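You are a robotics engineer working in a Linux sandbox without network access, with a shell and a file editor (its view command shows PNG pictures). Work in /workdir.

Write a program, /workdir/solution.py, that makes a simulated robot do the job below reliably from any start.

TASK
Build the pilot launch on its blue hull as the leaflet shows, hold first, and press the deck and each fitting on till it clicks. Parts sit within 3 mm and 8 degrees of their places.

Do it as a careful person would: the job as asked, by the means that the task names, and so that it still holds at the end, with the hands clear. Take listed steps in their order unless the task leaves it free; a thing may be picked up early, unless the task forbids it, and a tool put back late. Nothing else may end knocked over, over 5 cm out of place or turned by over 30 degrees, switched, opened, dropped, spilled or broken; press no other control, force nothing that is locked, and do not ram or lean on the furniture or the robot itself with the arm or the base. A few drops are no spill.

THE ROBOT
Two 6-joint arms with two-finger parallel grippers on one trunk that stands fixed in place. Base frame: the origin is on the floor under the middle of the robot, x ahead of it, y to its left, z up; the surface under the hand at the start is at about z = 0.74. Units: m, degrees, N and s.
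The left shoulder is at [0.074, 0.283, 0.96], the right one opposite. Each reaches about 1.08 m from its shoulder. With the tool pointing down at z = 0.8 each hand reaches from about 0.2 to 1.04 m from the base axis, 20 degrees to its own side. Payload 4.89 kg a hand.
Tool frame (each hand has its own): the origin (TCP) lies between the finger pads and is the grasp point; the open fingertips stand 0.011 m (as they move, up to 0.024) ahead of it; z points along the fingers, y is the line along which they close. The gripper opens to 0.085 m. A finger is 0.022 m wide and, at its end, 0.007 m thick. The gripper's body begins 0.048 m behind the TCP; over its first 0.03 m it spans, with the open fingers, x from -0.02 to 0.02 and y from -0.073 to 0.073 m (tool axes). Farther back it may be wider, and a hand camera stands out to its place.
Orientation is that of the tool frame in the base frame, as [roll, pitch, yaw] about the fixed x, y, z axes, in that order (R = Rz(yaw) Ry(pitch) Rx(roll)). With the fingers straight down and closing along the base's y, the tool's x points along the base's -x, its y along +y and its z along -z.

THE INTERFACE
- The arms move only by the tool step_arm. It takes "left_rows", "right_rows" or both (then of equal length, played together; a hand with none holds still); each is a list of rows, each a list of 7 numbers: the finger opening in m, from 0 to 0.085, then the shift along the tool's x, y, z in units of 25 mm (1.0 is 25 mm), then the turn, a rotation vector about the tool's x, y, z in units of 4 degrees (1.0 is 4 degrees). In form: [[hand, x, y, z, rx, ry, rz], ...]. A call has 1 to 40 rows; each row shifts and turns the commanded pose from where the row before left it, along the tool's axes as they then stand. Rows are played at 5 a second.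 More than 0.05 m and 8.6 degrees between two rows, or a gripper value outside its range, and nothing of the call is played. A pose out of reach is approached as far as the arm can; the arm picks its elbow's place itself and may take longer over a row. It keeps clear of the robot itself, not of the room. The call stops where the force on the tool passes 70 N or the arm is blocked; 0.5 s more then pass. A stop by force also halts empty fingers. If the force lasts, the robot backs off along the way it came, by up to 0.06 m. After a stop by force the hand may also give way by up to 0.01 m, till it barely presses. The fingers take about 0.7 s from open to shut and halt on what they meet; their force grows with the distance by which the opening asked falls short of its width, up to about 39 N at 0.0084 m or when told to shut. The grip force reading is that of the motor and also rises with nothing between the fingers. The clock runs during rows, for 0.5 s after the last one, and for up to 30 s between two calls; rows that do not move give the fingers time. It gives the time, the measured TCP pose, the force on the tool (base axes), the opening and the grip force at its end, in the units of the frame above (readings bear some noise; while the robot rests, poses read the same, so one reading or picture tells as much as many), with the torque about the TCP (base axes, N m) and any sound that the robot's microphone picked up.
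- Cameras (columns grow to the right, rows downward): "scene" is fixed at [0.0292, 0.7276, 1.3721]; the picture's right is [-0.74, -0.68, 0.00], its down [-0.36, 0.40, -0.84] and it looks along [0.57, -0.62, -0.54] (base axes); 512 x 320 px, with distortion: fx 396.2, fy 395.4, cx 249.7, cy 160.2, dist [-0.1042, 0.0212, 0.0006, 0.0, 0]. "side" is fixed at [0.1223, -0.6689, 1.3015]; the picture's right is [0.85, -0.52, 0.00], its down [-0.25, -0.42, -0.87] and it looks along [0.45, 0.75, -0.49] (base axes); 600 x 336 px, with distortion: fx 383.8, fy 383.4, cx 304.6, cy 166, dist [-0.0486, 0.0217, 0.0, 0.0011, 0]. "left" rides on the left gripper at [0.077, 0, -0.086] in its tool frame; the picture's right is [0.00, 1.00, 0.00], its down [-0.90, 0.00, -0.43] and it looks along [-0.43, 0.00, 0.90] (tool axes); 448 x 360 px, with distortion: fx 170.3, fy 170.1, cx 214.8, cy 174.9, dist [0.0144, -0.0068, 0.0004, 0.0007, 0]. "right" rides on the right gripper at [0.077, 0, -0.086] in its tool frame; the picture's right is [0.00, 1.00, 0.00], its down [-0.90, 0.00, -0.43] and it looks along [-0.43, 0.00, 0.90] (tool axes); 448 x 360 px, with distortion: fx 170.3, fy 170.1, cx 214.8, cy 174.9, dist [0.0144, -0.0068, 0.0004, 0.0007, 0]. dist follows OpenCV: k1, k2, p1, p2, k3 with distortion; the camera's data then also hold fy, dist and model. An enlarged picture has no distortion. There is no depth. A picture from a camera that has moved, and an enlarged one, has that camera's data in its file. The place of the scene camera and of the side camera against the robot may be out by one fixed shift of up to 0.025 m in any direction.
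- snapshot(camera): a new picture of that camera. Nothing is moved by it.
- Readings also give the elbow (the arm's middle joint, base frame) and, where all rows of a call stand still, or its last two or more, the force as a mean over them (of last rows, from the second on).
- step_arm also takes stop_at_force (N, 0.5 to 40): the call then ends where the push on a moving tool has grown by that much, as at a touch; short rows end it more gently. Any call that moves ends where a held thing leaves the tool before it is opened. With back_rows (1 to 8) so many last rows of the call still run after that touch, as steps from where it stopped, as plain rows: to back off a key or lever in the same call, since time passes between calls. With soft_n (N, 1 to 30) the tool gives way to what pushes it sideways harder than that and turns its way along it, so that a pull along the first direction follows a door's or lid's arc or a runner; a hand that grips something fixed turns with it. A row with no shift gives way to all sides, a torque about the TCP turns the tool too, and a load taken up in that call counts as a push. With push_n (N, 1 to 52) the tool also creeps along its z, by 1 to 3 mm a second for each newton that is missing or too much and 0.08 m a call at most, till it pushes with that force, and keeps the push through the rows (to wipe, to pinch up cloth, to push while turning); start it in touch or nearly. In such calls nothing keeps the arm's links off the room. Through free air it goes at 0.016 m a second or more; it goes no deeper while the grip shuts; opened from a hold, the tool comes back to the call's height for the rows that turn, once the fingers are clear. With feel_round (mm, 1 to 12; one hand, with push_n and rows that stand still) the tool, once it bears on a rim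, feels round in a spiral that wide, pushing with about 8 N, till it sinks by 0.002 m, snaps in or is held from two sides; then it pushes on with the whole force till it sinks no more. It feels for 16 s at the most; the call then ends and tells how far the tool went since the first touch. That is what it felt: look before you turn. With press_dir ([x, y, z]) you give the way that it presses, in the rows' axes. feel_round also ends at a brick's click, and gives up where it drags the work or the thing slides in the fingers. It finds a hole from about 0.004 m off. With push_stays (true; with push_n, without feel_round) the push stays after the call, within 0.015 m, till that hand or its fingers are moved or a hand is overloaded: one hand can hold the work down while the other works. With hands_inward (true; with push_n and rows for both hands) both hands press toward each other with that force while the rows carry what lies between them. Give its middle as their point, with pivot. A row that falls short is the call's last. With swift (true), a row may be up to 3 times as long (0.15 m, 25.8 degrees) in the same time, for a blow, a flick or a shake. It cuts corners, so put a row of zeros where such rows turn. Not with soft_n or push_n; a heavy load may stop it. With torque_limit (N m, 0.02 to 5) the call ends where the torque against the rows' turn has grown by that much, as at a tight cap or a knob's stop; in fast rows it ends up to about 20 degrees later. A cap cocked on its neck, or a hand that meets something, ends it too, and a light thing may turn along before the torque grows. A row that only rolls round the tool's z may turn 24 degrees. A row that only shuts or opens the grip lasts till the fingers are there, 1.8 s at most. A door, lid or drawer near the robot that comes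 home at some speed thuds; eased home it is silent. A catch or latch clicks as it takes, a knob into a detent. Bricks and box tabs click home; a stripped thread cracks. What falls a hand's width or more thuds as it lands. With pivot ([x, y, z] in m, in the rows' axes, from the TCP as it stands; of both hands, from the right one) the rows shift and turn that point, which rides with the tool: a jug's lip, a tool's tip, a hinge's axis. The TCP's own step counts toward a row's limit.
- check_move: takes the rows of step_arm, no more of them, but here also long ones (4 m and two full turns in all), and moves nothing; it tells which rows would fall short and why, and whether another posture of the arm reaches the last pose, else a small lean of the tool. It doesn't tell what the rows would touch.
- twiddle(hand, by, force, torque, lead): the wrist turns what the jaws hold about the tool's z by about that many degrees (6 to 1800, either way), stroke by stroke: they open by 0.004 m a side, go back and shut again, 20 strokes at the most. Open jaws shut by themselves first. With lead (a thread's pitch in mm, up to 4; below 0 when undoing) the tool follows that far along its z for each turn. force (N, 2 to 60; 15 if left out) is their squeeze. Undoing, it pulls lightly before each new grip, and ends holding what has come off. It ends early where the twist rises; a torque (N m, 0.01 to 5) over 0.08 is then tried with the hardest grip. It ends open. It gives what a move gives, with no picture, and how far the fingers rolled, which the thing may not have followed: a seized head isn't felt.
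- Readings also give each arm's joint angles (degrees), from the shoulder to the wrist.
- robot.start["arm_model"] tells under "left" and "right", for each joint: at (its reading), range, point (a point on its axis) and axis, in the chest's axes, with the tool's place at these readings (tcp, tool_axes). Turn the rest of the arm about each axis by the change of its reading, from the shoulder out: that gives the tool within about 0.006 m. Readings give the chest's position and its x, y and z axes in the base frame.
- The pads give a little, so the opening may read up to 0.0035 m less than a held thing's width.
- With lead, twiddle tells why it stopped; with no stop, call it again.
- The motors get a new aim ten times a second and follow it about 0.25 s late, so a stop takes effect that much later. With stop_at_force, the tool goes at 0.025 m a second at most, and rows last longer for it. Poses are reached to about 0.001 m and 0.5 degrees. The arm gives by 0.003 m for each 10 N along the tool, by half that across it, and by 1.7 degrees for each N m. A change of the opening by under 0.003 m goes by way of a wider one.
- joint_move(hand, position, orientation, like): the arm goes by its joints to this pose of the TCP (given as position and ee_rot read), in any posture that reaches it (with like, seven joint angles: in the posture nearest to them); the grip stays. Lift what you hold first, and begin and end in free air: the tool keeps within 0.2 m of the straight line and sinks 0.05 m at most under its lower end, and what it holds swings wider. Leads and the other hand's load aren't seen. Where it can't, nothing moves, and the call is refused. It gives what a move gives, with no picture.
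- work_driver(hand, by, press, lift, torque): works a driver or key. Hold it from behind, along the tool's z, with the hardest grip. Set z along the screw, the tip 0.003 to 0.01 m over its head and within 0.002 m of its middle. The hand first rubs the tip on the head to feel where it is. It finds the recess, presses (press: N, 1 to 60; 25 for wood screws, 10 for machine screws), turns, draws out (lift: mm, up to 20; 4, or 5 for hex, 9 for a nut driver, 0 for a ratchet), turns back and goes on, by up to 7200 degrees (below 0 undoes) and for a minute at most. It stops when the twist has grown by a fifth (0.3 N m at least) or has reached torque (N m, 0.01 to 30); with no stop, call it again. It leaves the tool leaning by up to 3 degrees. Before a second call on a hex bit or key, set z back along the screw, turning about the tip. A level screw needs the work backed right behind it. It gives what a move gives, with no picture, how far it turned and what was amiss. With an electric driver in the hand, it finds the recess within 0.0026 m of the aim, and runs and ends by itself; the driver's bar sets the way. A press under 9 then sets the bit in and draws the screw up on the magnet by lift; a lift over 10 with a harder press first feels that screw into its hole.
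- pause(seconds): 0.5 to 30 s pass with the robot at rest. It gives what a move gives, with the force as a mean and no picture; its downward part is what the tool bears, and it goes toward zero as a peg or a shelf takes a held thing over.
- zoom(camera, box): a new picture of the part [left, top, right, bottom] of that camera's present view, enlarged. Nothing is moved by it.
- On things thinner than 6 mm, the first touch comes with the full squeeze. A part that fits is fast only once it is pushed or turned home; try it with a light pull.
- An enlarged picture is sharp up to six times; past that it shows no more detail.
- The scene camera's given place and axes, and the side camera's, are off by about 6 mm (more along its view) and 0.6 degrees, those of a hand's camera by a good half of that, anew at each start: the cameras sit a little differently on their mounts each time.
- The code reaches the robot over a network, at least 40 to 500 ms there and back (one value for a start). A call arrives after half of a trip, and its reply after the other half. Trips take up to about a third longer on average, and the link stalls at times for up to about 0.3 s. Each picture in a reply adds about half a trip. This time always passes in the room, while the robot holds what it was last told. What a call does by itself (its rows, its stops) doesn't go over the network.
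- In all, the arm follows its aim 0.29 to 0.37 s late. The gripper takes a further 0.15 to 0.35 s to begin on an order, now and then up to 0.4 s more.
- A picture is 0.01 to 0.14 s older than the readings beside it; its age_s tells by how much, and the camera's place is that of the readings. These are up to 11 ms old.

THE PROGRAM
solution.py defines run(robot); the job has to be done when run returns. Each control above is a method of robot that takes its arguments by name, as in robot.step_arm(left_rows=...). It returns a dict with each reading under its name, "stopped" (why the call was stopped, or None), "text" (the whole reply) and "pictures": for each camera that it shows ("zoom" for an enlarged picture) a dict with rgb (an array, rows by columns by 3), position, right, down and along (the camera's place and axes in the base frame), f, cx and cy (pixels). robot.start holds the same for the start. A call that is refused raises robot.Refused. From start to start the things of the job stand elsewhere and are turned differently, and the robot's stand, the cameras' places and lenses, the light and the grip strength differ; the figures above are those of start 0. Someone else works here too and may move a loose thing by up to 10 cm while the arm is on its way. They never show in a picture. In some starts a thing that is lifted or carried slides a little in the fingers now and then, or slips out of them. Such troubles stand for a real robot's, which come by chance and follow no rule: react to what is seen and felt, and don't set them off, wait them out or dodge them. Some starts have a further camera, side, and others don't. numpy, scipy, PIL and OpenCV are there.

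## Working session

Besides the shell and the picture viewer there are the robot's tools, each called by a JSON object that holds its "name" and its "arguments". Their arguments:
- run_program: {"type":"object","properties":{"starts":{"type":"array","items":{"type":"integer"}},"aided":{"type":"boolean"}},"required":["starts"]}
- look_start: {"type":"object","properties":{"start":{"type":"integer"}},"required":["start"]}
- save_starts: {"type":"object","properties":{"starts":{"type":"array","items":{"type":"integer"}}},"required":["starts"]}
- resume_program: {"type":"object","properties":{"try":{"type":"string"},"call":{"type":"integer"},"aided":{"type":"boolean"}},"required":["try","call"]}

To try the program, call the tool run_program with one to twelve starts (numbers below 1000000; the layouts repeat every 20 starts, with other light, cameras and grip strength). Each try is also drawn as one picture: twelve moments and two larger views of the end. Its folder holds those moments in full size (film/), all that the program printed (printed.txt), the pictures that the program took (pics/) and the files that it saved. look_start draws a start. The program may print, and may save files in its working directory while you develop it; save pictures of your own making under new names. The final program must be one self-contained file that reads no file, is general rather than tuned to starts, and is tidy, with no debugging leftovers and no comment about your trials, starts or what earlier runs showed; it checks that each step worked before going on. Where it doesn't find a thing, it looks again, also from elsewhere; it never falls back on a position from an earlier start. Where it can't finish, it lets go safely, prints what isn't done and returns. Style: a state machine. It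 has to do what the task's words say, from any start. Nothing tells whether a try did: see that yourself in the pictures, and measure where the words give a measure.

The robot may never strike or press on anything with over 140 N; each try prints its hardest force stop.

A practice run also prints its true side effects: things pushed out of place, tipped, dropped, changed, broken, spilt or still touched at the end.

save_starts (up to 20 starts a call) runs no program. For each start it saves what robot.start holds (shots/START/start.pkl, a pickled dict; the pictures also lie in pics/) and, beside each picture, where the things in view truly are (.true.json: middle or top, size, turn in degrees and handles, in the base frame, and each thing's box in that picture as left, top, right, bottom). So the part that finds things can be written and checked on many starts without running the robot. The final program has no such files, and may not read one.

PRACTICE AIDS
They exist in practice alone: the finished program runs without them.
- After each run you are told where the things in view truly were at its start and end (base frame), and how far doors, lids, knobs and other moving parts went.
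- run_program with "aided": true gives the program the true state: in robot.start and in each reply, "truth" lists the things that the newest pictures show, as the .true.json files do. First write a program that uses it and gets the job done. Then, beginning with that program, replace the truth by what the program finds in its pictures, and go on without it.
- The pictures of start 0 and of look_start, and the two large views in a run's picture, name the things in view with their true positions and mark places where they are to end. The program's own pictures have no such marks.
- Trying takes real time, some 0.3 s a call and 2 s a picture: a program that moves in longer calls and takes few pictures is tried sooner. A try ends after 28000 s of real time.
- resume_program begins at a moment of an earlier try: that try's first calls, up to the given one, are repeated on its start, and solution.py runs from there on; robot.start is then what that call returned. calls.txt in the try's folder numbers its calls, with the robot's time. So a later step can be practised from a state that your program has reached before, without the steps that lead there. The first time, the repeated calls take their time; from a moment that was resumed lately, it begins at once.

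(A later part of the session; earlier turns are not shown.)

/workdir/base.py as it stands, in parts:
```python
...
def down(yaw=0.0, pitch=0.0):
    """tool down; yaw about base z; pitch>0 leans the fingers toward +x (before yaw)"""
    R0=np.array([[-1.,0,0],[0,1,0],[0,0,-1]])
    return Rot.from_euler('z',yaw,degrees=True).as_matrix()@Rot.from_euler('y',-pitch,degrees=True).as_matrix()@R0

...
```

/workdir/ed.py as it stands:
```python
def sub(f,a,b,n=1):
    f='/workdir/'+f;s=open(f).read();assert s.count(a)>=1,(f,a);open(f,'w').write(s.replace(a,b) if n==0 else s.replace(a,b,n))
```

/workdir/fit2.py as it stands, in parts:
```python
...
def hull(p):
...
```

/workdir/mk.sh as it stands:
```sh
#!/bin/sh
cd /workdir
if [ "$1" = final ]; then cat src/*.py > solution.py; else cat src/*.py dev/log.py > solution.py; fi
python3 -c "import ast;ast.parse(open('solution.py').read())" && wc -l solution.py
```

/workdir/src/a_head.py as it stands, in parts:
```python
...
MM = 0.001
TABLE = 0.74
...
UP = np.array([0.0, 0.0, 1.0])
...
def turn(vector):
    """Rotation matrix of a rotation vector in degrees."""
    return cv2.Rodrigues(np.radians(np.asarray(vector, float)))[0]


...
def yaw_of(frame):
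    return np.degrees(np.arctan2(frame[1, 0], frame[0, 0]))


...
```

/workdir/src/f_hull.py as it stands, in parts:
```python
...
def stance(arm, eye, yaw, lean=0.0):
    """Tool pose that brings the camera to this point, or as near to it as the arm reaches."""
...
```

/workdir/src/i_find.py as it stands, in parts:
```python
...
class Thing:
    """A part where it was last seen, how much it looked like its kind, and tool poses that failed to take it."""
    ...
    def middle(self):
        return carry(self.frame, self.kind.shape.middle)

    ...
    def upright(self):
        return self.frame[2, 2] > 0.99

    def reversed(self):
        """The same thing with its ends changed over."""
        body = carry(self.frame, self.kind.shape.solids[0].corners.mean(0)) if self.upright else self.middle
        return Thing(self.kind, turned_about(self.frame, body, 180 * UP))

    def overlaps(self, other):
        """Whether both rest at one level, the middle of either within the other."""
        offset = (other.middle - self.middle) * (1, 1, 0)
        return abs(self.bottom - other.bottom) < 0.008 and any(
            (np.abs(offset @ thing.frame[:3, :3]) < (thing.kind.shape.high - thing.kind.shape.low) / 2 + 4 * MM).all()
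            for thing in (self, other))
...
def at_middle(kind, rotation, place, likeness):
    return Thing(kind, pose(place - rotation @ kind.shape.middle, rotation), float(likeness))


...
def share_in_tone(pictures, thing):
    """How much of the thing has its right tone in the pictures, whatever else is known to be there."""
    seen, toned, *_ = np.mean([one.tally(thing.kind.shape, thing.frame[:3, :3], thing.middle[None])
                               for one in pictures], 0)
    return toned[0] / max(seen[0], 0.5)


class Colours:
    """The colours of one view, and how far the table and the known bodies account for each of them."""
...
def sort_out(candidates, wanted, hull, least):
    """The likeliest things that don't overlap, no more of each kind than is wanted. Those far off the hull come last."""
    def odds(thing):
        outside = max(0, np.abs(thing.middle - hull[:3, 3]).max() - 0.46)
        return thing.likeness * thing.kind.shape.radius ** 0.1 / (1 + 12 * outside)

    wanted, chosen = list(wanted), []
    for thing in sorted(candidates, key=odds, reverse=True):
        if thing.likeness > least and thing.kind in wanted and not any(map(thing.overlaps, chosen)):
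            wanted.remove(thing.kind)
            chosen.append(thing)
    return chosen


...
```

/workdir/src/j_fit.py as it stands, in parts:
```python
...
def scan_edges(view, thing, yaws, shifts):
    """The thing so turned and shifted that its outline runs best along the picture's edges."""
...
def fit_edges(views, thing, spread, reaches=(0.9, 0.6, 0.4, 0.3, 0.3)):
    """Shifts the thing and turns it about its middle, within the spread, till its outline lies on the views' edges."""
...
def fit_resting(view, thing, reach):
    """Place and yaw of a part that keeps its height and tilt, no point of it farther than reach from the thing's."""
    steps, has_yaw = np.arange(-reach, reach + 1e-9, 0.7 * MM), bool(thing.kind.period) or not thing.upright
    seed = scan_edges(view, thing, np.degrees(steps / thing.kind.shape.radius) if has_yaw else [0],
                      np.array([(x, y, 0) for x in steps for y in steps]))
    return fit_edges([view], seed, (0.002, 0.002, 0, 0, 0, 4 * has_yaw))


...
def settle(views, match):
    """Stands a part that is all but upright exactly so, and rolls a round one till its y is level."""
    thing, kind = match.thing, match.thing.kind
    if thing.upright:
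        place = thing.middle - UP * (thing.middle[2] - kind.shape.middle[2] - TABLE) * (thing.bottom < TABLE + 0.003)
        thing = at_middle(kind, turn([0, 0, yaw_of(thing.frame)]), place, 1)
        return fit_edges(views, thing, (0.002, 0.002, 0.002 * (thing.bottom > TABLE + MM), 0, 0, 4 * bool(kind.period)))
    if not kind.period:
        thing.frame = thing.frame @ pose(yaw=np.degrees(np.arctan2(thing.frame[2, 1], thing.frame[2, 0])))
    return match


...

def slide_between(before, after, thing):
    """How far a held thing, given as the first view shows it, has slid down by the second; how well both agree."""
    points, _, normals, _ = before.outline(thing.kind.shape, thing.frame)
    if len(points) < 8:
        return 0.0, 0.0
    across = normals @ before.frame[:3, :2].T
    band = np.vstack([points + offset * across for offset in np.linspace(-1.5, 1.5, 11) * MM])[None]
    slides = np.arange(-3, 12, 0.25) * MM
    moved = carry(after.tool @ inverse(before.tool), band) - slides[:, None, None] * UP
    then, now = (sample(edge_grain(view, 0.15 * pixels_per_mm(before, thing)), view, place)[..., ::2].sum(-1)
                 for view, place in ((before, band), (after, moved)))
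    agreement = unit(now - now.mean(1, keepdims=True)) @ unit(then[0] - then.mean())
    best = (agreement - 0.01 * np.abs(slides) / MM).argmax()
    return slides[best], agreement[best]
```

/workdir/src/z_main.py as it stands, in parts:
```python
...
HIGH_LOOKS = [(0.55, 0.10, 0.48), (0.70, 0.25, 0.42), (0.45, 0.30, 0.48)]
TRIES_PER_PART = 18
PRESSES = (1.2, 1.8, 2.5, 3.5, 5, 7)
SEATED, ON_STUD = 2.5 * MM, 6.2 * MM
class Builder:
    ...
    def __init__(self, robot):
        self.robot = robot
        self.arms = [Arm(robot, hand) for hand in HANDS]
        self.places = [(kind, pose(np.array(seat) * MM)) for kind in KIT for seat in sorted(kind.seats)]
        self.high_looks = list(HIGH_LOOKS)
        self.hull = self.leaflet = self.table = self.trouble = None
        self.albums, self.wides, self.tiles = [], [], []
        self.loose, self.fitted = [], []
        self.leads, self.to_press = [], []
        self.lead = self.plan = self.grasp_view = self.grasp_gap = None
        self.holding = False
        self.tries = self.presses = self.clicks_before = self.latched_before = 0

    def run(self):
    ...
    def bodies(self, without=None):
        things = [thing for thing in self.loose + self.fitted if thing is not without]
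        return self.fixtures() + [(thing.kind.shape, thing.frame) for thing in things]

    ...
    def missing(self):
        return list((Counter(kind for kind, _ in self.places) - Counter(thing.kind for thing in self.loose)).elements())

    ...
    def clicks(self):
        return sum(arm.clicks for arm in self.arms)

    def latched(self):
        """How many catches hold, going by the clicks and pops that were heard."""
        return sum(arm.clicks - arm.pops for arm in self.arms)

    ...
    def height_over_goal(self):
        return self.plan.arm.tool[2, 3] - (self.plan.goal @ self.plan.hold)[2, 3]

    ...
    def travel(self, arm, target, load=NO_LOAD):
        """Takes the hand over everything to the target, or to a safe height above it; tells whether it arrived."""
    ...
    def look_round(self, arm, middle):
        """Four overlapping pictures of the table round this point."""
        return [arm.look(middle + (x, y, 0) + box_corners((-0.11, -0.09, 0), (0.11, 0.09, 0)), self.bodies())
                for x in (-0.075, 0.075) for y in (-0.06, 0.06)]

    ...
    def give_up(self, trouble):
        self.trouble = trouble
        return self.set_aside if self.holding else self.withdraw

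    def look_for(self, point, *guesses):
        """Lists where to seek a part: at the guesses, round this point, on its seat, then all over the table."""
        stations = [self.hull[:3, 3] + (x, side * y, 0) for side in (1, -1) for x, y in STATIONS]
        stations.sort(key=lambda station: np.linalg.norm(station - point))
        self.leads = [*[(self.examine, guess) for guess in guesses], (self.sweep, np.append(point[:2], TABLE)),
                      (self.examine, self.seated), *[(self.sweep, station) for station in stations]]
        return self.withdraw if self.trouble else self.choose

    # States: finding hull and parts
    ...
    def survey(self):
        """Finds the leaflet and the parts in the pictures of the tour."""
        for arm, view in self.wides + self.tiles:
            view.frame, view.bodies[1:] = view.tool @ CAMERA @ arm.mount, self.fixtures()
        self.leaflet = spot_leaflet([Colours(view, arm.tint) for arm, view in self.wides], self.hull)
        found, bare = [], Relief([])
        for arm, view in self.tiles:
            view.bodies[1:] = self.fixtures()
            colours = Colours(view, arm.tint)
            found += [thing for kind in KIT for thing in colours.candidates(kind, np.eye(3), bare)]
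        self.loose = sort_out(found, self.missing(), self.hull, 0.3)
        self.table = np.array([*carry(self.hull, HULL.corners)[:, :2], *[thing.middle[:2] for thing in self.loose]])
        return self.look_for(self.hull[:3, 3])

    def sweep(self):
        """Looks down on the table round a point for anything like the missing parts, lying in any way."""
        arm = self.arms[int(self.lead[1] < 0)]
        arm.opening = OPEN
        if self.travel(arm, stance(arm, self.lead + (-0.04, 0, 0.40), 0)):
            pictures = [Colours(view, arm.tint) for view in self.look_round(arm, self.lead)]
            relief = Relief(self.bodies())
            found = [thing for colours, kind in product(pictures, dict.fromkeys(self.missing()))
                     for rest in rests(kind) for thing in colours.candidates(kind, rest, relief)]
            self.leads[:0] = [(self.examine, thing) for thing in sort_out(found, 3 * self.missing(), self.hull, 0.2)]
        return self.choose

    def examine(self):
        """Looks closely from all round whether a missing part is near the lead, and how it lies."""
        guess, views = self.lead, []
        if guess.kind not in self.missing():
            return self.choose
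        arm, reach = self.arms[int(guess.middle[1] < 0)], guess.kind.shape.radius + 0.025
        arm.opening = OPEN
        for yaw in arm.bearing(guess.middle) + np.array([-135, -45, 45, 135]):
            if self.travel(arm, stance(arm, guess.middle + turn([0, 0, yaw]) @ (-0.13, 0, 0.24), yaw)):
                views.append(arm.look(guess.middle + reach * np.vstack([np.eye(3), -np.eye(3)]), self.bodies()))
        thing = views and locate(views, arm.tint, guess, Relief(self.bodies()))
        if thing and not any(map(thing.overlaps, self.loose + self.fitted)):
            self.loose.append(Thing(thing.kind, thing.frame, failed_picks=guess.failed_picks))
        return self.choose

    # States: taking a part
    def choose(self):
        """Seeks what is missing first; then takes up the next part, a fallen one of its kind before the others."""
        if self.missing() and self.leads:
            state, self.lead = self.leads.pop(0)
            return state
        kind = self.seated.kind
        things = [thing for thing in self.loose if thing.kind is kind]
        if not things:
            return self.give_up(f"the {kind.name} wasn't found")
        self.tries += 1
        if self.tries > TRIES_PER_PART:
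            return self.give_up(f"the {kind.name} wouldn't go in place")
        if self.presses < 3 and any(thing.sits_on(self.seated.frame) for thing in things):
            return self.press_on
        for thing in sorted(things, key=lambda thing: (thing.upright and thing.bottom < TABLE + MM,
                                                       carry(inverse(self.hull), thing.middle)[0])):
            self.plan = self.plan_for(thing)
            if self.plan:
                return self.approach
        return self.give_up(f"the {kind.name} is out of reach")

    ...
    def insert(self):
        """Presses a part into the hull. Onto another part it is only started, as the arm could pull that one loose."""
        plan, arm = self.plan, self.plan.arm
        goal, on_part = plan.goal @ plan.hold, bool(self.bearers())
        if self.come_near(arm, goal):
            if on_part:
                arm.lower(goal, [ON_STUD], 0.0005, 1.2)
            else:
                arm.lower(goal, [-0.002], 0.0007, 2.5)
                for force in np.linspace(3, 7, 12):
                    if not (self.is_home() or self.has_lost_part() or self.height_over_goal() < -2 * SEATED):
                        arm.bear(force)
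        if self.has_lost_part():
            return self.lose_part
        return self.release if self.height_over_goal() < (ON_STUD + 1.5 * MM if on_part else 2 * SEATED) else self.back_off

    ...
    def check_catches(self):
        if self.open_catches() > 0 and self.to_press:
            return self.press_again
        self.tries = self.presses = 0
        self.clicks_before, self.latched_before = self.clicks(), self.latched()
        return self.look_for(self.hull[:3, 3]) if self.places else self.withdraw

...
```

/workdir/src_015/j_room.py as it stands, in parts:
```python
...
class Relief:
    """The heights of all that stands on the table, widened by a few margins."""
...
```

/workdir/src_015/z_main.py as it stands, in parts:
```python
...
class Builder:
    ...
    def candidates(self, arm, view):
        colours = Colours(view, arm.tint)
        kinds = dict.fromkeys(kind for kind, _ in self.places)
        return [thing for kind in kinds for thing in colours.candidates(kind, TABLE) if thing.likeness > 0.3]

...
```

```bash
cd /workdir && grep -n -B14 "miss_pick" runs/017_start3/events.txt | grep -v "^--" | cut -c1-170 | grep -E "approach|grasp|miss_pick|fit_resting|gap" | head -60
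```

```text
114-249s #150 approach trim weight left at [0.558 0.195 0.748] like 1.00 cost 0.5 lean 0/0 width 34 final False
115-     #151 l 22 {} [558.4 194.9 841.0] F [0.3 0.5 0.1] gap 43.9
118-258s #152 approach trim weight left at [0.558 0.195 0.748] like 1.00 cost 1.0 lean 0/0 width 18 final False
119-     #153 l 17 {} [556.8 195.0 843.6] F [-0.0 0.0 0.1] gap 28.0
122-     #155 l 5 {} [558.1 195.4 787.6] F [0.0 0.1 -0.2] gap 28.0
123-     #156 l 7 {'stop_at_force': 4} [558.1 195.4 768.3] F [0.0 -0.2 -0.2] gap 28.0
124-     fit_resting trim weight d [-3.4 3.4 0.0] 8.1 met 0.19
125-     #158 l 5 {} [557.9 195.5 797.8] F [-0.1 0.2 0.1] gap 28.0
126:270s #158 miss_pick 
1777-     #1795 l 29 {} [517.6 12.7 906.3] F [-0.2 -0.3 -0.1] gap 85.3
1778-     #1797 l 17 {} [456.0 52.0 907.3] F [0.1 0.2 -0.0] gap 85.3
1779-     #1799 l 17 {} [415.7 -10.3 907.6] F [0.0 -0.1 0.1] gap 85.3
1780-     #1801 l 17 {} [478.5 -50.5 906.6] F [0.1 -0.0 -0.1] gap 85.3
1783-4332s #1802 approach towing post left at [0.467 -0.000 0.753] like 1.00 cost 26.9 lean 25/65 width 20 final False
1784-     #1803 l 20 {} [431.7 2.4 838.4] F [-0.1 0.3 -0.2] gap 30.4
1787-     #1805 l 5 {} [452.4 1.5 798.6] F [0.1 -0.2 -0.1] gap 30.4
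1788-     #1806 l 10 {'stop_at_force': 4} [453.0 0.8 767.8] F [-0.1 0.2 0.3] gap 30.4
1789-     fit_resting towing post d [-0.0 0.2 0.0] 13.8 met 0.78
1790-     #1808 l 6 {} [453.4 1.3 808.4] F [-0.1 0.2 0.1] gap 30.4
1791:4350s #1808 miss_pick 
1793-4350s #1808 approach towing post right at [0.467 -0.000 0.753] like 1.00 cost 26.2 lean 25/65 width 20 final False
1794-     #1809 l 23 {} [462.4 620.3 1081.7] F [0.0 0.5 -0.1] gap 30.4
1795-     #1810 r 23 {} [436.7 -13.9 839.4] F [-0.1 0.2 0.1] gap 30.5
1798-     #1812 r 5 {} [455.6 -7.2 797.8] F [0.1 0.3 -0.0] gap 30.5
1799-     #1813 r 10 {'stop_at_force': 4} [454.2 -6.3 768.6] F [-0.8 0.3 -0.8] gap 30.5
1800-     fit_resting towing post d [-0.5 0.3 0.2] 13.3 met 0.77
1801-     #1815 r 6 {} [454.3 -6.4 808.3] F [-0.2 0.1 0.1] gap 30.5
1802:4370s #1815 miss_pick 
1806-     #1818 r 17 {} [415.7 11.2 906.7] F [0.1 0.0 0.0] gap 84.7
1807-     #1820 r 17 {} [455.7 -52.3 906.4] F [-0.1 0.0 -0.3] gap 84.7
1808-     #1822 r 18 {} [518.0 -11.1 906.9] F [0.1 0.2 0.2] gap 84.7
1811-4390s #1823 approach towing post left at [0.467 -0.000 0.753] like 1.00 cost 27.0 lean 25/65 width 20 final False
1812-     #1824 r 29 {} [462.2 -619.8 1081.1] F [-0.0 -0.5 0.2] gap 84.7
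1813-     #1825 l 22 {} [452.1 32.0 837.7] F [0.2 -0.1 -0.1] gap 30.4
1816-     #1827 l 5 {} [459.8 13.1 798.6] F [0.3 -0.2 -0.4] gap 30.4
1817-     #1828 l 10 {'stop_at_force': 4} [460.7 13.9 768.8] F [-0.6 0.1 -0.3] gap 30.4
1818-     fit_resting towing post d [-0.4 0.2 0.2] 10.2 met 0.76
1819-     #1830 l 6 {} [460.5 13.9 808.7] F [0.1 -0.0 0.2] gap 30.4
1820:4413s #1830 miss_pick 
1822-4413s #1830 approach towing post right at [0.466 0.000 0.753] like 1.00 cost 26.3 lean 25/65 width 20 final False
1823-     #1831 l 23 {} [462.6 619.8 1080.1] F [-0.1 0.7 0.1] gap 30.4
1824-     #1832 r 22 {} [452.9 -33.6 837.4] F [0.1 0.1 -0.1] gap 30.7
1827-     #1834 r 5 {} [463.5 -13.8 798.9] F [-0.1 0.3 0.0] gap 30.7
1828-     #1835 r 10 {'stop_at_force': 4} [462.3 -13.9 767.8] F [0.6 0.1 0.2] gap 30.7
1829-     fit_resting towing post d [-0.2 0.2 0.1] 6.4 met 0.73
1830-     #1837 r 6 {} [462.5 -14.1 808.3] F [-0.1 0.2 0.1] gap 30.7
1831:4434s #1837 miss_pick 
```

```bash
cd /workdir && for d in 3 8; do grep -B9 "miss_pick" runs/017_start$d/events.txt | grep -v "^--" | cut -c1-150 | grep -E "approach|grasp|miss_pick|fit_resting|2 \{\}" | grep -A4 -E "approach (vent|bollard|mast|radar|smoke|winch|life)" | head -40; done; python3 summ.py runs/017_start8 | cut -c1-330 | head -50
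```

```text
1684s #812 approach bollard left at [0.600 -0.062 0.750] like 1.00 cost 28.4 lean 25/65 width 13 final False
     fit_resting bollard d [-0.6 -0.1 0.3] 11.8 met 0.83
1693s #818 miss_pick 
1724s #828 approach bollard right at [0.600 -0.062 0.750] like 1.00 cost 30.1 lean 18/65 width 13 final False
     #830 r 22 {} [601.0 -82.7 845.3] F [0.5 -0.1 -0.1] gap 22.8
     fit_resting bollard d [-0.2 -0.1 0.1] 19.0 met 0.92
1742s #835 miss_pick 
2333s #1107 approach vent right at [0.632 -0.170 0.750] like 1.00 cost 27.2 lean 25/65 width 13 final False
     fit_resting vent d [-0.4 0.2 0.2] 18.5 met 0.90
2346s #1113 miss_pick 
2346s #1113 approach vent right at [0.632 -0.170 0.750] like 1.00 cost 27.4 lean 25/65 width 13 final False
     fit_resting vent d [-0.0 -0.0 0.0] 9.3 met 0.92
2356s #1119 miss_pick 
2376s #1127 approach vent right at [0.632 -0.170 0.750] like 1.00 cost 26.9 lean 25/65 width 13 final False
     fit_resting vent d [-0.1 -0.0 0.1] 8.0 met 0.93
2392s #1133 miss_pick 
2392s #1133 approach vent right at [0.632 -0.170 0.750] like 1.00 cost 27.1 lean 25/65 width 13 final False
     fit_resting vent d [-0.4 -0.3 0.2] 12.1 met 0.94
2402s #1139 miss_pick 
2422s #1147 approach vent right at [0.632 -0.170 0.750] like 1.00 cost 27.7 lean 25/65 width 13 final False
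     fit_resting vent d [-0.1 0.0 0.0] 12.8 met 0.94
2434s #1153 miss_pick 
2434s #1153 approach vent right at [0.632 -0.170 0.750] like 1.00 cost 27.0 lean 25/65 width 13 final False
     fit_resting vent d [-0.3 -0.0 0.1] 12.2 met 0.91
2446s #1159 miss_pick 
2464s #1167 approach vent left at [0.632 -0.170 0.750] like 1.00 cost 27.5 lean 25/65 width 13 final False
     fit_resting vent d [-0.4 0.2 0.2] 6.2 met 0.95
2486s #1174 miss_pick 
2486s #1174 approach vent left at [0.632 -0.171 0.750] like 1.00 cost 27.3 lean 25/65 width 13 final False
     fit_resting vent d [-0.4 0.0 0.2] 12.6 met 0.91
2496s #1180 miss_pick 
2520s #1189 approach vent right at [0.632 -0.170 0.750] like 1.00 cost 27.0 lean 25/65 width 13 final False
     fit_resting vent d [-0.2 -0.2 0.1] 19.7 met 0.95
2536s #1195 miss_pick 
2547s #1198 approach vent right at [0.632 -0.170 0.750] like 1.00 cost 27.9 lean 25/65 width 13 final False
     fit_resting vent d [0.3 -0.4 -0.1] 13.8 met 0.93
2568s #1205 miss_pick 
== runs/017_start8 SKIP the trim weight wouldn't go in place / SKIP the wheelhouse wasn't found / Not done, as the wheelhouse wasn't found: roof, radar dome, mast / sim 2907 s, cpu 159 s
  #80 trim weig l RELAY w18 c1.6 pin1.9 r(-0.4,0.1 0.86) g(0.4,0.3 0.90) <set_down> <ex#95 1.00> FOUND[0.692 -0.134 0.748] up[-0.00 0.00 1.00]
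  #104 trim weig r RELAY w18 c1.3 pin0.2 r(0.1,-0.2 0.92) g(0.1,-0.9 0.89) <set_down> <ex#120 1.00> FOUND[0.693 -0.134 0.748] up[-0.00 0.00 1.00]
  #128 trim weig r RELAY w34 c0.8 pin0.3 r(0.4,0.2 0.96) g(0.8,0.0 0.94) <set_down> <ex#142 1.00> FOUND[0.691 -0.134 0.748] up[-0.00 -0.00 1.00]
  #150 trim weig l RELAY w34 c1.4 pin0.2 r(-0.2,0.2 0.97) g(0.2,0.4 0.93) <set_down> <ex#166 1.00> FOUND[0.691 -0.135 0.748] up[-0.00 0.00 1.00]
  #175 trim weig l RELAY w34 c1.4 pin0.2 r(0.0,0.3 0.96) g(0.1,0.5 0.91) <set_down> <ex#192 1.00> FOUND[0.691 -0.135 0.748] up[-0.00 -0.00 1.00]
  #201 trim weig l RELAY w34 c1.4 pin0.2 r(-0.0,0.2 0.96) g(-0.0,0.4 0.96) <set_down> <ex#218 1.00> FOUND[0.690 -0.135 0.748] up[-0.00 -0.00 1.00]
  #227 trim weig l RELAY w34 c1.4 pin0.1 r(-0.2,0.0 0.97) g(0.1,0.6 0.96) <set_down> <ex#242 1.00> FOUND[0.691 -0.134 0.748] up[0.03 -0.02 -1.00]
  #251 trim weig l L18/65 RELAY w34 c28.7 pin0.1 r(-0.2,0.0 0.98) g(0.2,-0.1 0.95) <set_down> <ex#268 1.00> FOUND[0.586 0.346 0.749] up[-1.00 -0.02 0.01]
  #276 trim weig l L25/64 RELAY w34 c7.1 pin1.1 r(-0.4,-0.1 0.88) g(1.5,-0.6 0.95) <set_down> <ex#292 1.00> FOUND[0.585 0.345 0.748] up[0.00 0.00 1.00]
  #300 trim weig l RELAY w18 c0.9 pin0.1 r(-0.3,0.3 0.92) g(0.0,-0.6 0.86) <set_down> <ex#316 1.00> FOUND[0.690 -0.133 0.748] up[-0.00 -0.00 1.00]
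  #325 trim weig r RELAY w34 c0.6 pin0.4 r(-0.1,0.0 0.97) g(0.3,0.1 0.98) <set_down> <ex#339 1.00> FOUND[0.691 -0.134 0.748] up[0.00 0.00 1.00]
  #347 trim weig r RELAY w18 c0.8 pin0.3 r(0.5,0.0 0.87) g(-0.6,0.1 0.94) <set_down> <ex#363 1.00> FOUND[0.691 -0.133 0.748] up[-0.00 0.00 1.00]
  #374 trim weig r RELAY w34 c0.8 pin0.2 r(-0.1,0.2 0.97) g(-0.2,-0.0 0.97) <set_down> <ex#391 1.00> FOUND[0.691 -0.134 0.748] up[-0.00 0.00 1.00]
  #399 trim weig r RELAY w18 c0.8 pin0.2 r(0.7,0.2 0.99) g(0.1,-0.7 0.95) <set_down> <ex#414 1.00> FOUND[0.693 -0.135 0.748] up[0.00 0.00 1.00]
  #422 trim weig l RELAY w34 c1.5 pin0.0 r(0.0,0.4 0.74) g(0.2,-0.2 0.86) <set_down> <ex#438 1.00> FOUND[0.692 -0.134 0.748] up[-0.00 -0.00 1.00]
  #447 trim weig l RELAY w34 c1.4 pin0.1 r(-0.2,0.2 0.97) g(0.0,-0.1 0.96) <set_down> <ex#463 1.00> FOUND[0.689 -0.134 0.748] up[-0.00 0.00 1.00]
  #472 trim weig l RELAY w34 c1.4 pin0.5 r(-0.1,0.4 0.97) g(-0.2,0.2 0.97) <set_down> <ex#489 1.00> FOUND[0.692 -0.133 0.748] up[0.00 -0.00 1.00] SKIP the trim weight wouldn't go in place found 19, least like 0.56
  #498 battery l pin1.7 r(-0.7,0.9 0.62) g(0.3,1.6 0.67) DROPPED battery tilt [-272 -73 51] <lose_part> <sweep> <ex#514 0.90> FOUND[0.664 0.371 0.750] up[0.00 0.00 1.00]
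  #573 servo l L20/20 pin0.4 r(-0.1,-0.0 1.00) g(-0.0,1.6 0.99) <set_down> <ex#589 1.00> FOUND[0.631 0.330 0.753] up[-0.00 0.00 1.00]
  #597 servo l pin0.4 r(0.2,-0.3 0.99) g(-0.2,-0.2 0.92) DROPPED servo tilt [-238 -114 66] <lose_part> <sweep> <ex#612 0.85> FOUND[0.623 0.359 0.753] up[0.00 -0.00 1.00]
  #662 bollard l pin1.4 r(-0.3,0.1 0.75) g(0.0,-0.3 0.82) DROPPED bollard tilt [-249 -12 42] <lose_part> <sweep> <ex#677 0.80> FOUND[0.730 0.327 0.747] up[0.99 0.00 0.13]
  #685 bollard l L18/65 RELAY w16 c6.1 pin0.0 r(-0.2,0.4 0.69) g(-1.8,0.7 0.72) <set_down> <ex#701 1.00> FOUND[0.601 0.091 0.750] up[0.00 0.00 1.00]
  #743 bollard l L10/10 pin0.9 r(-0.1,0.3 0.80) g(-0.2,-0.0 0.71) DROPPED bollard tilt [-267 -88 41] <lose_part> <sweep> <ex#758 0.85> FOUND[0.653 0.361 0.750] up[0.00 0.00 1.00]
  #783 bollard r pin0.1 r(-0.0,-0.1 0.75) g(-0.1,-0.5 0.73) DROPPED bollard tilt [200 -157 64] <lose_part> <sweep> <ex#799 0.69> FOUND[0.600 -0.063 0.750] up[0.00 0.00 -1.00]
  #812 bollard l L25/65 RELAY w13 c28.4 pin0.2 r(-0.6,-0.1 0.83) <miss_pick>
  #828 bollard r L18/65 RELAY w13 c30.1 pin0.4 r(-0.2,-0.1 0.92) <miss_pick> <ex#835 1.00> FOUND[0.600 -0.062 0.750] up[0.00 0.00 -1.00]
  #847 bollard r L25/65 RELAY w13 c28.7 pin0.4 r(0.2,0.0 0.92) g(-0.2,-0.2 0.87) <set_down> <ex#863 1.00> FOUND[0.597 0.094 0.747] up[0.99 0.00 0.13]
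  #872 bollard r L10/65 RELAY w16 c7.6 pin0.5 r(0.3,-0.0 0.65) g(-0.3,-0.4 0.66) <set_down> <ex#888 1.00> FOUND[0.598 0.091 0.750] up[0.00 0.00 1.00]
  #1012 smoke sta r L10/10 pin2.0 r(-0.1,0.1 1.00) g(-0.0,0.3 0.97) DROPPED smoke stack tilt [253 -122 47] <lose_part> <sweep> <ex#1027 0.65> FOUND[0.679 -0.186 0.753] up[1.00 -0.00 0.01]
  #1035 smoke sta l L25/65 RELAY w26 c8.3 pin0.3 r(-0.5,-0.1 0.89) g(-0.6,0.4 0.90) <set_down> <ex#1052 1.00> FOUND[0.600 -0.002 0.757] up[0.00 -0.00 1.00]
  #1083 vent r L10/10 pin0.8 r(-0.1,-0.3 0.98) g(-0.1,0.1 0.89) DROPPED vent tilt [254 -164 55] <lose_part> <sweep> <ex#1099 0.72> FOUND[0.632 -0.170 0.750] up[0.01 0.00 -1.00]
  #1107 vent r L25/65 RELAY w13 c27.2 pin0.2 r(-0.4,0.2 0.90) <miss_pick>
  #1113 vent r L25/65 RELAY w13 c27.4 pin0.0 r(-0.0,-0.0 0.92) <miss_pick> <ex#1119 1.00> FOUND[0.632 -0.170 0.750] up[0.01 -0.00 -1.00]
  #1127 vent r L25/65 RELAY w13 c26.9 pin0.5 r(-0.1,-0.0 0.93) <miss_pick>
  #1133 vent r L25/65 RELAY w13 c27.1 pin0.6 r(-0.4,-0.3 0.94) <miss_pick> <ex#1139 1.00> FOUND[0.632 -0.170 0.750] up[0.01 0.00 -1.00]
  #1147 vent r L25/65 RELAY w13 c27.7 pin0.4 r(-0.1,0.0 0.94) <miss_pick>
  #1153 vent r L25/65 RELAY w13 c27.0 pin0.1 r(-0.3,-0.0 0.91) <miss_pick> <ex#1159 1.00> FOUND[0.632 -0.170 0.750] up[0.00 -0.00 -1.00]
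  #1167 vent l L25/65 RELAY w13 c27.5 pin0.6 r(-0.4,0.2 0.95) <miss_pick>
  #1174 vent l L25/65 RELAY w13 c27.3 pin0.3 r(-0.4,0.0 0.91) <miss_pick> <ex#1180 1.00> FOUND[0.632 -0.170 0.750] up[0.00 -0.00 -1.00]
  #1189 vent r L25/65 RELAY w13 c27.0 pin0.2 r(-0.2,-0.2 0.95) <miss_pick>
  #1198 vent r L25/65 RELAY w13 c27.9 pin0.6 r(0.3,-0.4 0.93) <miss_pick> <ex#1205 1.00> FOUND[0.632 -0.170 0.750] up[0.00 -0.00 -1.00]
  #1216 vent l L25/65 RELAY w13 c27.6 pin0.2 r(-0.1,0.2 0.92) g(-0.7,1.0 0.87) <set_down> <ex#1232 1.00> FOUND[0.598 -0.002 0.748] up[0.99 -0.00 0.16]
  #1241 vent l L18/63 RELAY w18 c5.7 pin0.1 r(-0.2,0.3 0.93) g(-1.9,-0.7 0.94) <set_down> <ex#1258 1.00> FOUND[0.601 0.000 0.750] up[0.00 0.00 1.00]
  #1288 wheelhous r pin0.7 r(0.1,-0.1 0.91) g(0.1,0.7 0.91) DROPPED wheelhouse route [52 -1 169] <lose_part> <sweep> <ex#1304 1.00> NONE <sweep> <sweep> <sweep> <sweep> <sweep> <sweep> <sweep> <sweep> SKIP the wheelhouse wasn't found
```

```bash
cd /workdir && python3 - <<'E'
from ed import sub
sub('src/i_find.py','''        return self.frame[2, 2] > 0.99

''','''        return self.frame[2, 2] > 0.99

    @property
    def on_end(self):
        """Whether it stands upright or upside down."""
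        return abs(self.frame[2, 2]) > 0.99

    @property
    def has_yaw(self):
        return bool(self.kind.period) or not self.on_end

''')
sub('src/i_find.py','''    """The likeliest things that don't overlap, no more of each kind than is wanted. Those far off the hull come last."""''',
'''    """The likeliest things that don't overlap, no more of a kind than is wanted. Those far off the hull come last."""''')
sub('src/j_fit.py','''    steps, has_yaw = np.arange(-reach, reach + 1e-9, 0.7 * MM), bool(thing.kind.period) or not thing.upright
    seed = scan_edges(view, thing, np.degrees(steps / thing.kind.shape.radius) if has_yaw else [0],
                      np.array([(x, y, 0) for x in steps for y in steps]))
    return fit_edges([view], seed, (0.002, 0.002, 0, 0, 0, 4 * has_yaw))''','''    steps = np.arange(-reach, reach + 1e-9, 0.7 * MM)
    seed = scan_edges(view, thing, np.degrees(steps / thing.kind.shape.radius) if thing.has_yaw else [0],
                      np.array([(x, y, 0) for x in steps for y in steps]))
    return fit_edges([view], seed, (0.002, 0.002, 0, 0, 0, 4 * thing.has_yaw))''')
sub('src/j_fit.py','''    """Stands a part that is all but upright exactly so, and rolls a round one till its y is level."""
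    thing, kind = match.thing, match.thing.kind
    if thing.upright:
        place = thing.middle - UP * (thing.middle[2] - kind.shape.middle[2] - TABLE) * (thing.bottom < TABLE + 0.003)
        thing = at_middle(kind, turn([0, 0, yaw_of(thing.frame)]), place, 1)
        return fit_edges(views, thing, (0.002, 0.002, 0.002 * (thing.bottom > TABLE + MM), 0, 0, 4 * bool(kind.period)))''',
'''    """Stands a part that is all but on end exactly so, a plain block upright; rolls a round one till its y is level."""
    thing, kind = match.thing, match.thing.kind
    if thing.on_end:
        flip = 0 if thing.upright or len(kind.shape.solids) == 1 else 180
        place = thing.middle - UP * (thing.middle[2] - kind.shape.middle[2] - TABLE) * (thing.bottom < TABLE + 0.003)
        thing = at_middle(kind, turn([0, 0, yaw_of(thing.frame)]) @ turn([flip, 0, 0]), place, 1)
        return fit_edges(views, thing, (0.002, 0.002, 0.002 * (thing.bottom > TABLE + MM), 0, 0, 4 * thing.has_yaw))''')
sub('src/z_main.py','''        self.leads, self.to_press = [], []
''','''        self.leads, self.examined, self.to_press = [], [], []
''')
sub('src/z_main.py','''        self.tries = self.presses = self.clicks_before = self.latched_before = 0
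''','''        self.tries = self.searches = self.presses = self.clicks_before = self.latched_before = 0
''')
sub('src/z_main.py','''                      (self.examine, self.seated), *[(self.sweep, station) for station in stations]]
''','''                      (self.examine, self.seated), *[(self.sweep, station) for station in stations]]
        self.examined = []
''')
sub('src/z_main.py','''        if self.travel(arm, stance(arm, self.lead + (-0.04, 0, 0.40), 0)):
            pictures = [Colours(view, arm.tint) for view in self.look_round(arm, self.lead)]
            relief = Relief(self.bodies())
            found = [thing for colours, kind in product(pictures, dict.fromkeys(self.missing()))
                     for rest in rests(kind) for thing in colours.candidates(kind, rest, relief)]
            self.leads[:0] = [(self.examine, thing) for thing in sort_out(found, 3 * self.missing(), self.hull, 0.2)]
        return self.choose
''','''        offset, least = SWEEPS[self.searches]
        if self.travel(arm, stance(arm, self.lead + offset, 0)):
            pictures = [Colours(view, arm.tint) for view in self.look_round(arm, self.lead)]
            relief = Relief(self.bodies())
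            found = [thing for colours, kind in product(pictures, dict.fromkeys(self.missing()))
                     for rest in rests(kind) for thing in colours.candidates(kind, rest, relief)
                     if not any(old.kind is kind and np.linalg.norm(old.middle - thing.middle) < 0.02
                                for old in self.examined)]
            self.leads[:0] = [(self.examine, thing) for thing in sort_out(found, 3 * self.missing(), self.hull, least)]
        return self.choose
''')
sub('src/z_main.py','''        if thing and not any(map(thing.overlaps, self.loose + self.fitted)):
            self.loose.append(Thing(thing.kind, thing.frame, failed_picks=guess.failed_picks))
        return self.choose
''','''        self.examined.append(guess)
        if thing and not any(map(thing.overlaps, self.fitted)):
            rivals = list(filter(thing.overlaps, self.loose))
            if not any(rival.kind is thing.kind or is_there(views, arm.tint, rival) for rival in rivals):
                self.loose = [other for other in self.loose if other not in rivals]
                self.loose.append(Thing(thing.kind, thing.frame, failed_picks=guess.failed_picks))
        return self.choose
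''')
sub('src/j_fit.py','''def slide_between(''','''def is_there(views, tint, thing):
    match = fit_edges(views, thing, (0.002, 0.002, 0, 0, 0, 4), (2, 1.2, 0.6, 0.4, 0.3))
    return match.met > 0.45 and share_in_tone([Colours(view, tint) for view in views], match.thing) > 0.4


def slide_between(''')
sub('src/z_main.py','''        if not things:
            return self.give_up(f"the {kind.name} wasn't found")
''','''        if not things:
            self.searches += 1
            if self.searches == len(SWEEPS):
                return self.give_up(f"the {kind.name} wasn't found")
            return self.look_for(self.hull[:3, 3])
''')
sub('src/z_main.py','''TRIES_PER_PART = 18
''','''SWEEPS = [((-0.04, 0, 0.40), 0.33), ((-0.12, 0.08, 0.36), 0.2), ((0.02, -0.08, 0.36), 0.12)]
TRIES_PER_PART = 18
''')
sub('src/z_main.py','''        self.tries = self.presses = 0
        self.clicks_before, self.latched_before = self.clicks(), self.latched()
        return self.look_for(self.hull[:3, 3]) if self.places else self.withdraw''','''        self.tries = self.searches = self.presses = 0
        self.clicks_before, self.latched_before = self.clicks(), self.latched()
        return self.choose if self.places else self.withdraw''')
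sub('src/z_main.py','''        return self.release if self.height_over_goal() < (ON_STUD + 1.5 * MM if on_part else 2 * SEATED) else self.back_off''',
'''        highest = ON_STUD + 1.5 * MM if on_part else 2 * SEATED
        return self.release if self.height_over_goal() < highest else self.back_off''')
sub('src/z_main.py','''        return self.look_for(self.hull[:3, 3])

    def sweep''','''        return self.look_for(self.hull[:3, 3])

    def sweep''')
E
./mk.sh; awk 'length>120{print FILENAME": "FNR}' src/*.py
```

```text
2010 solution.py
```

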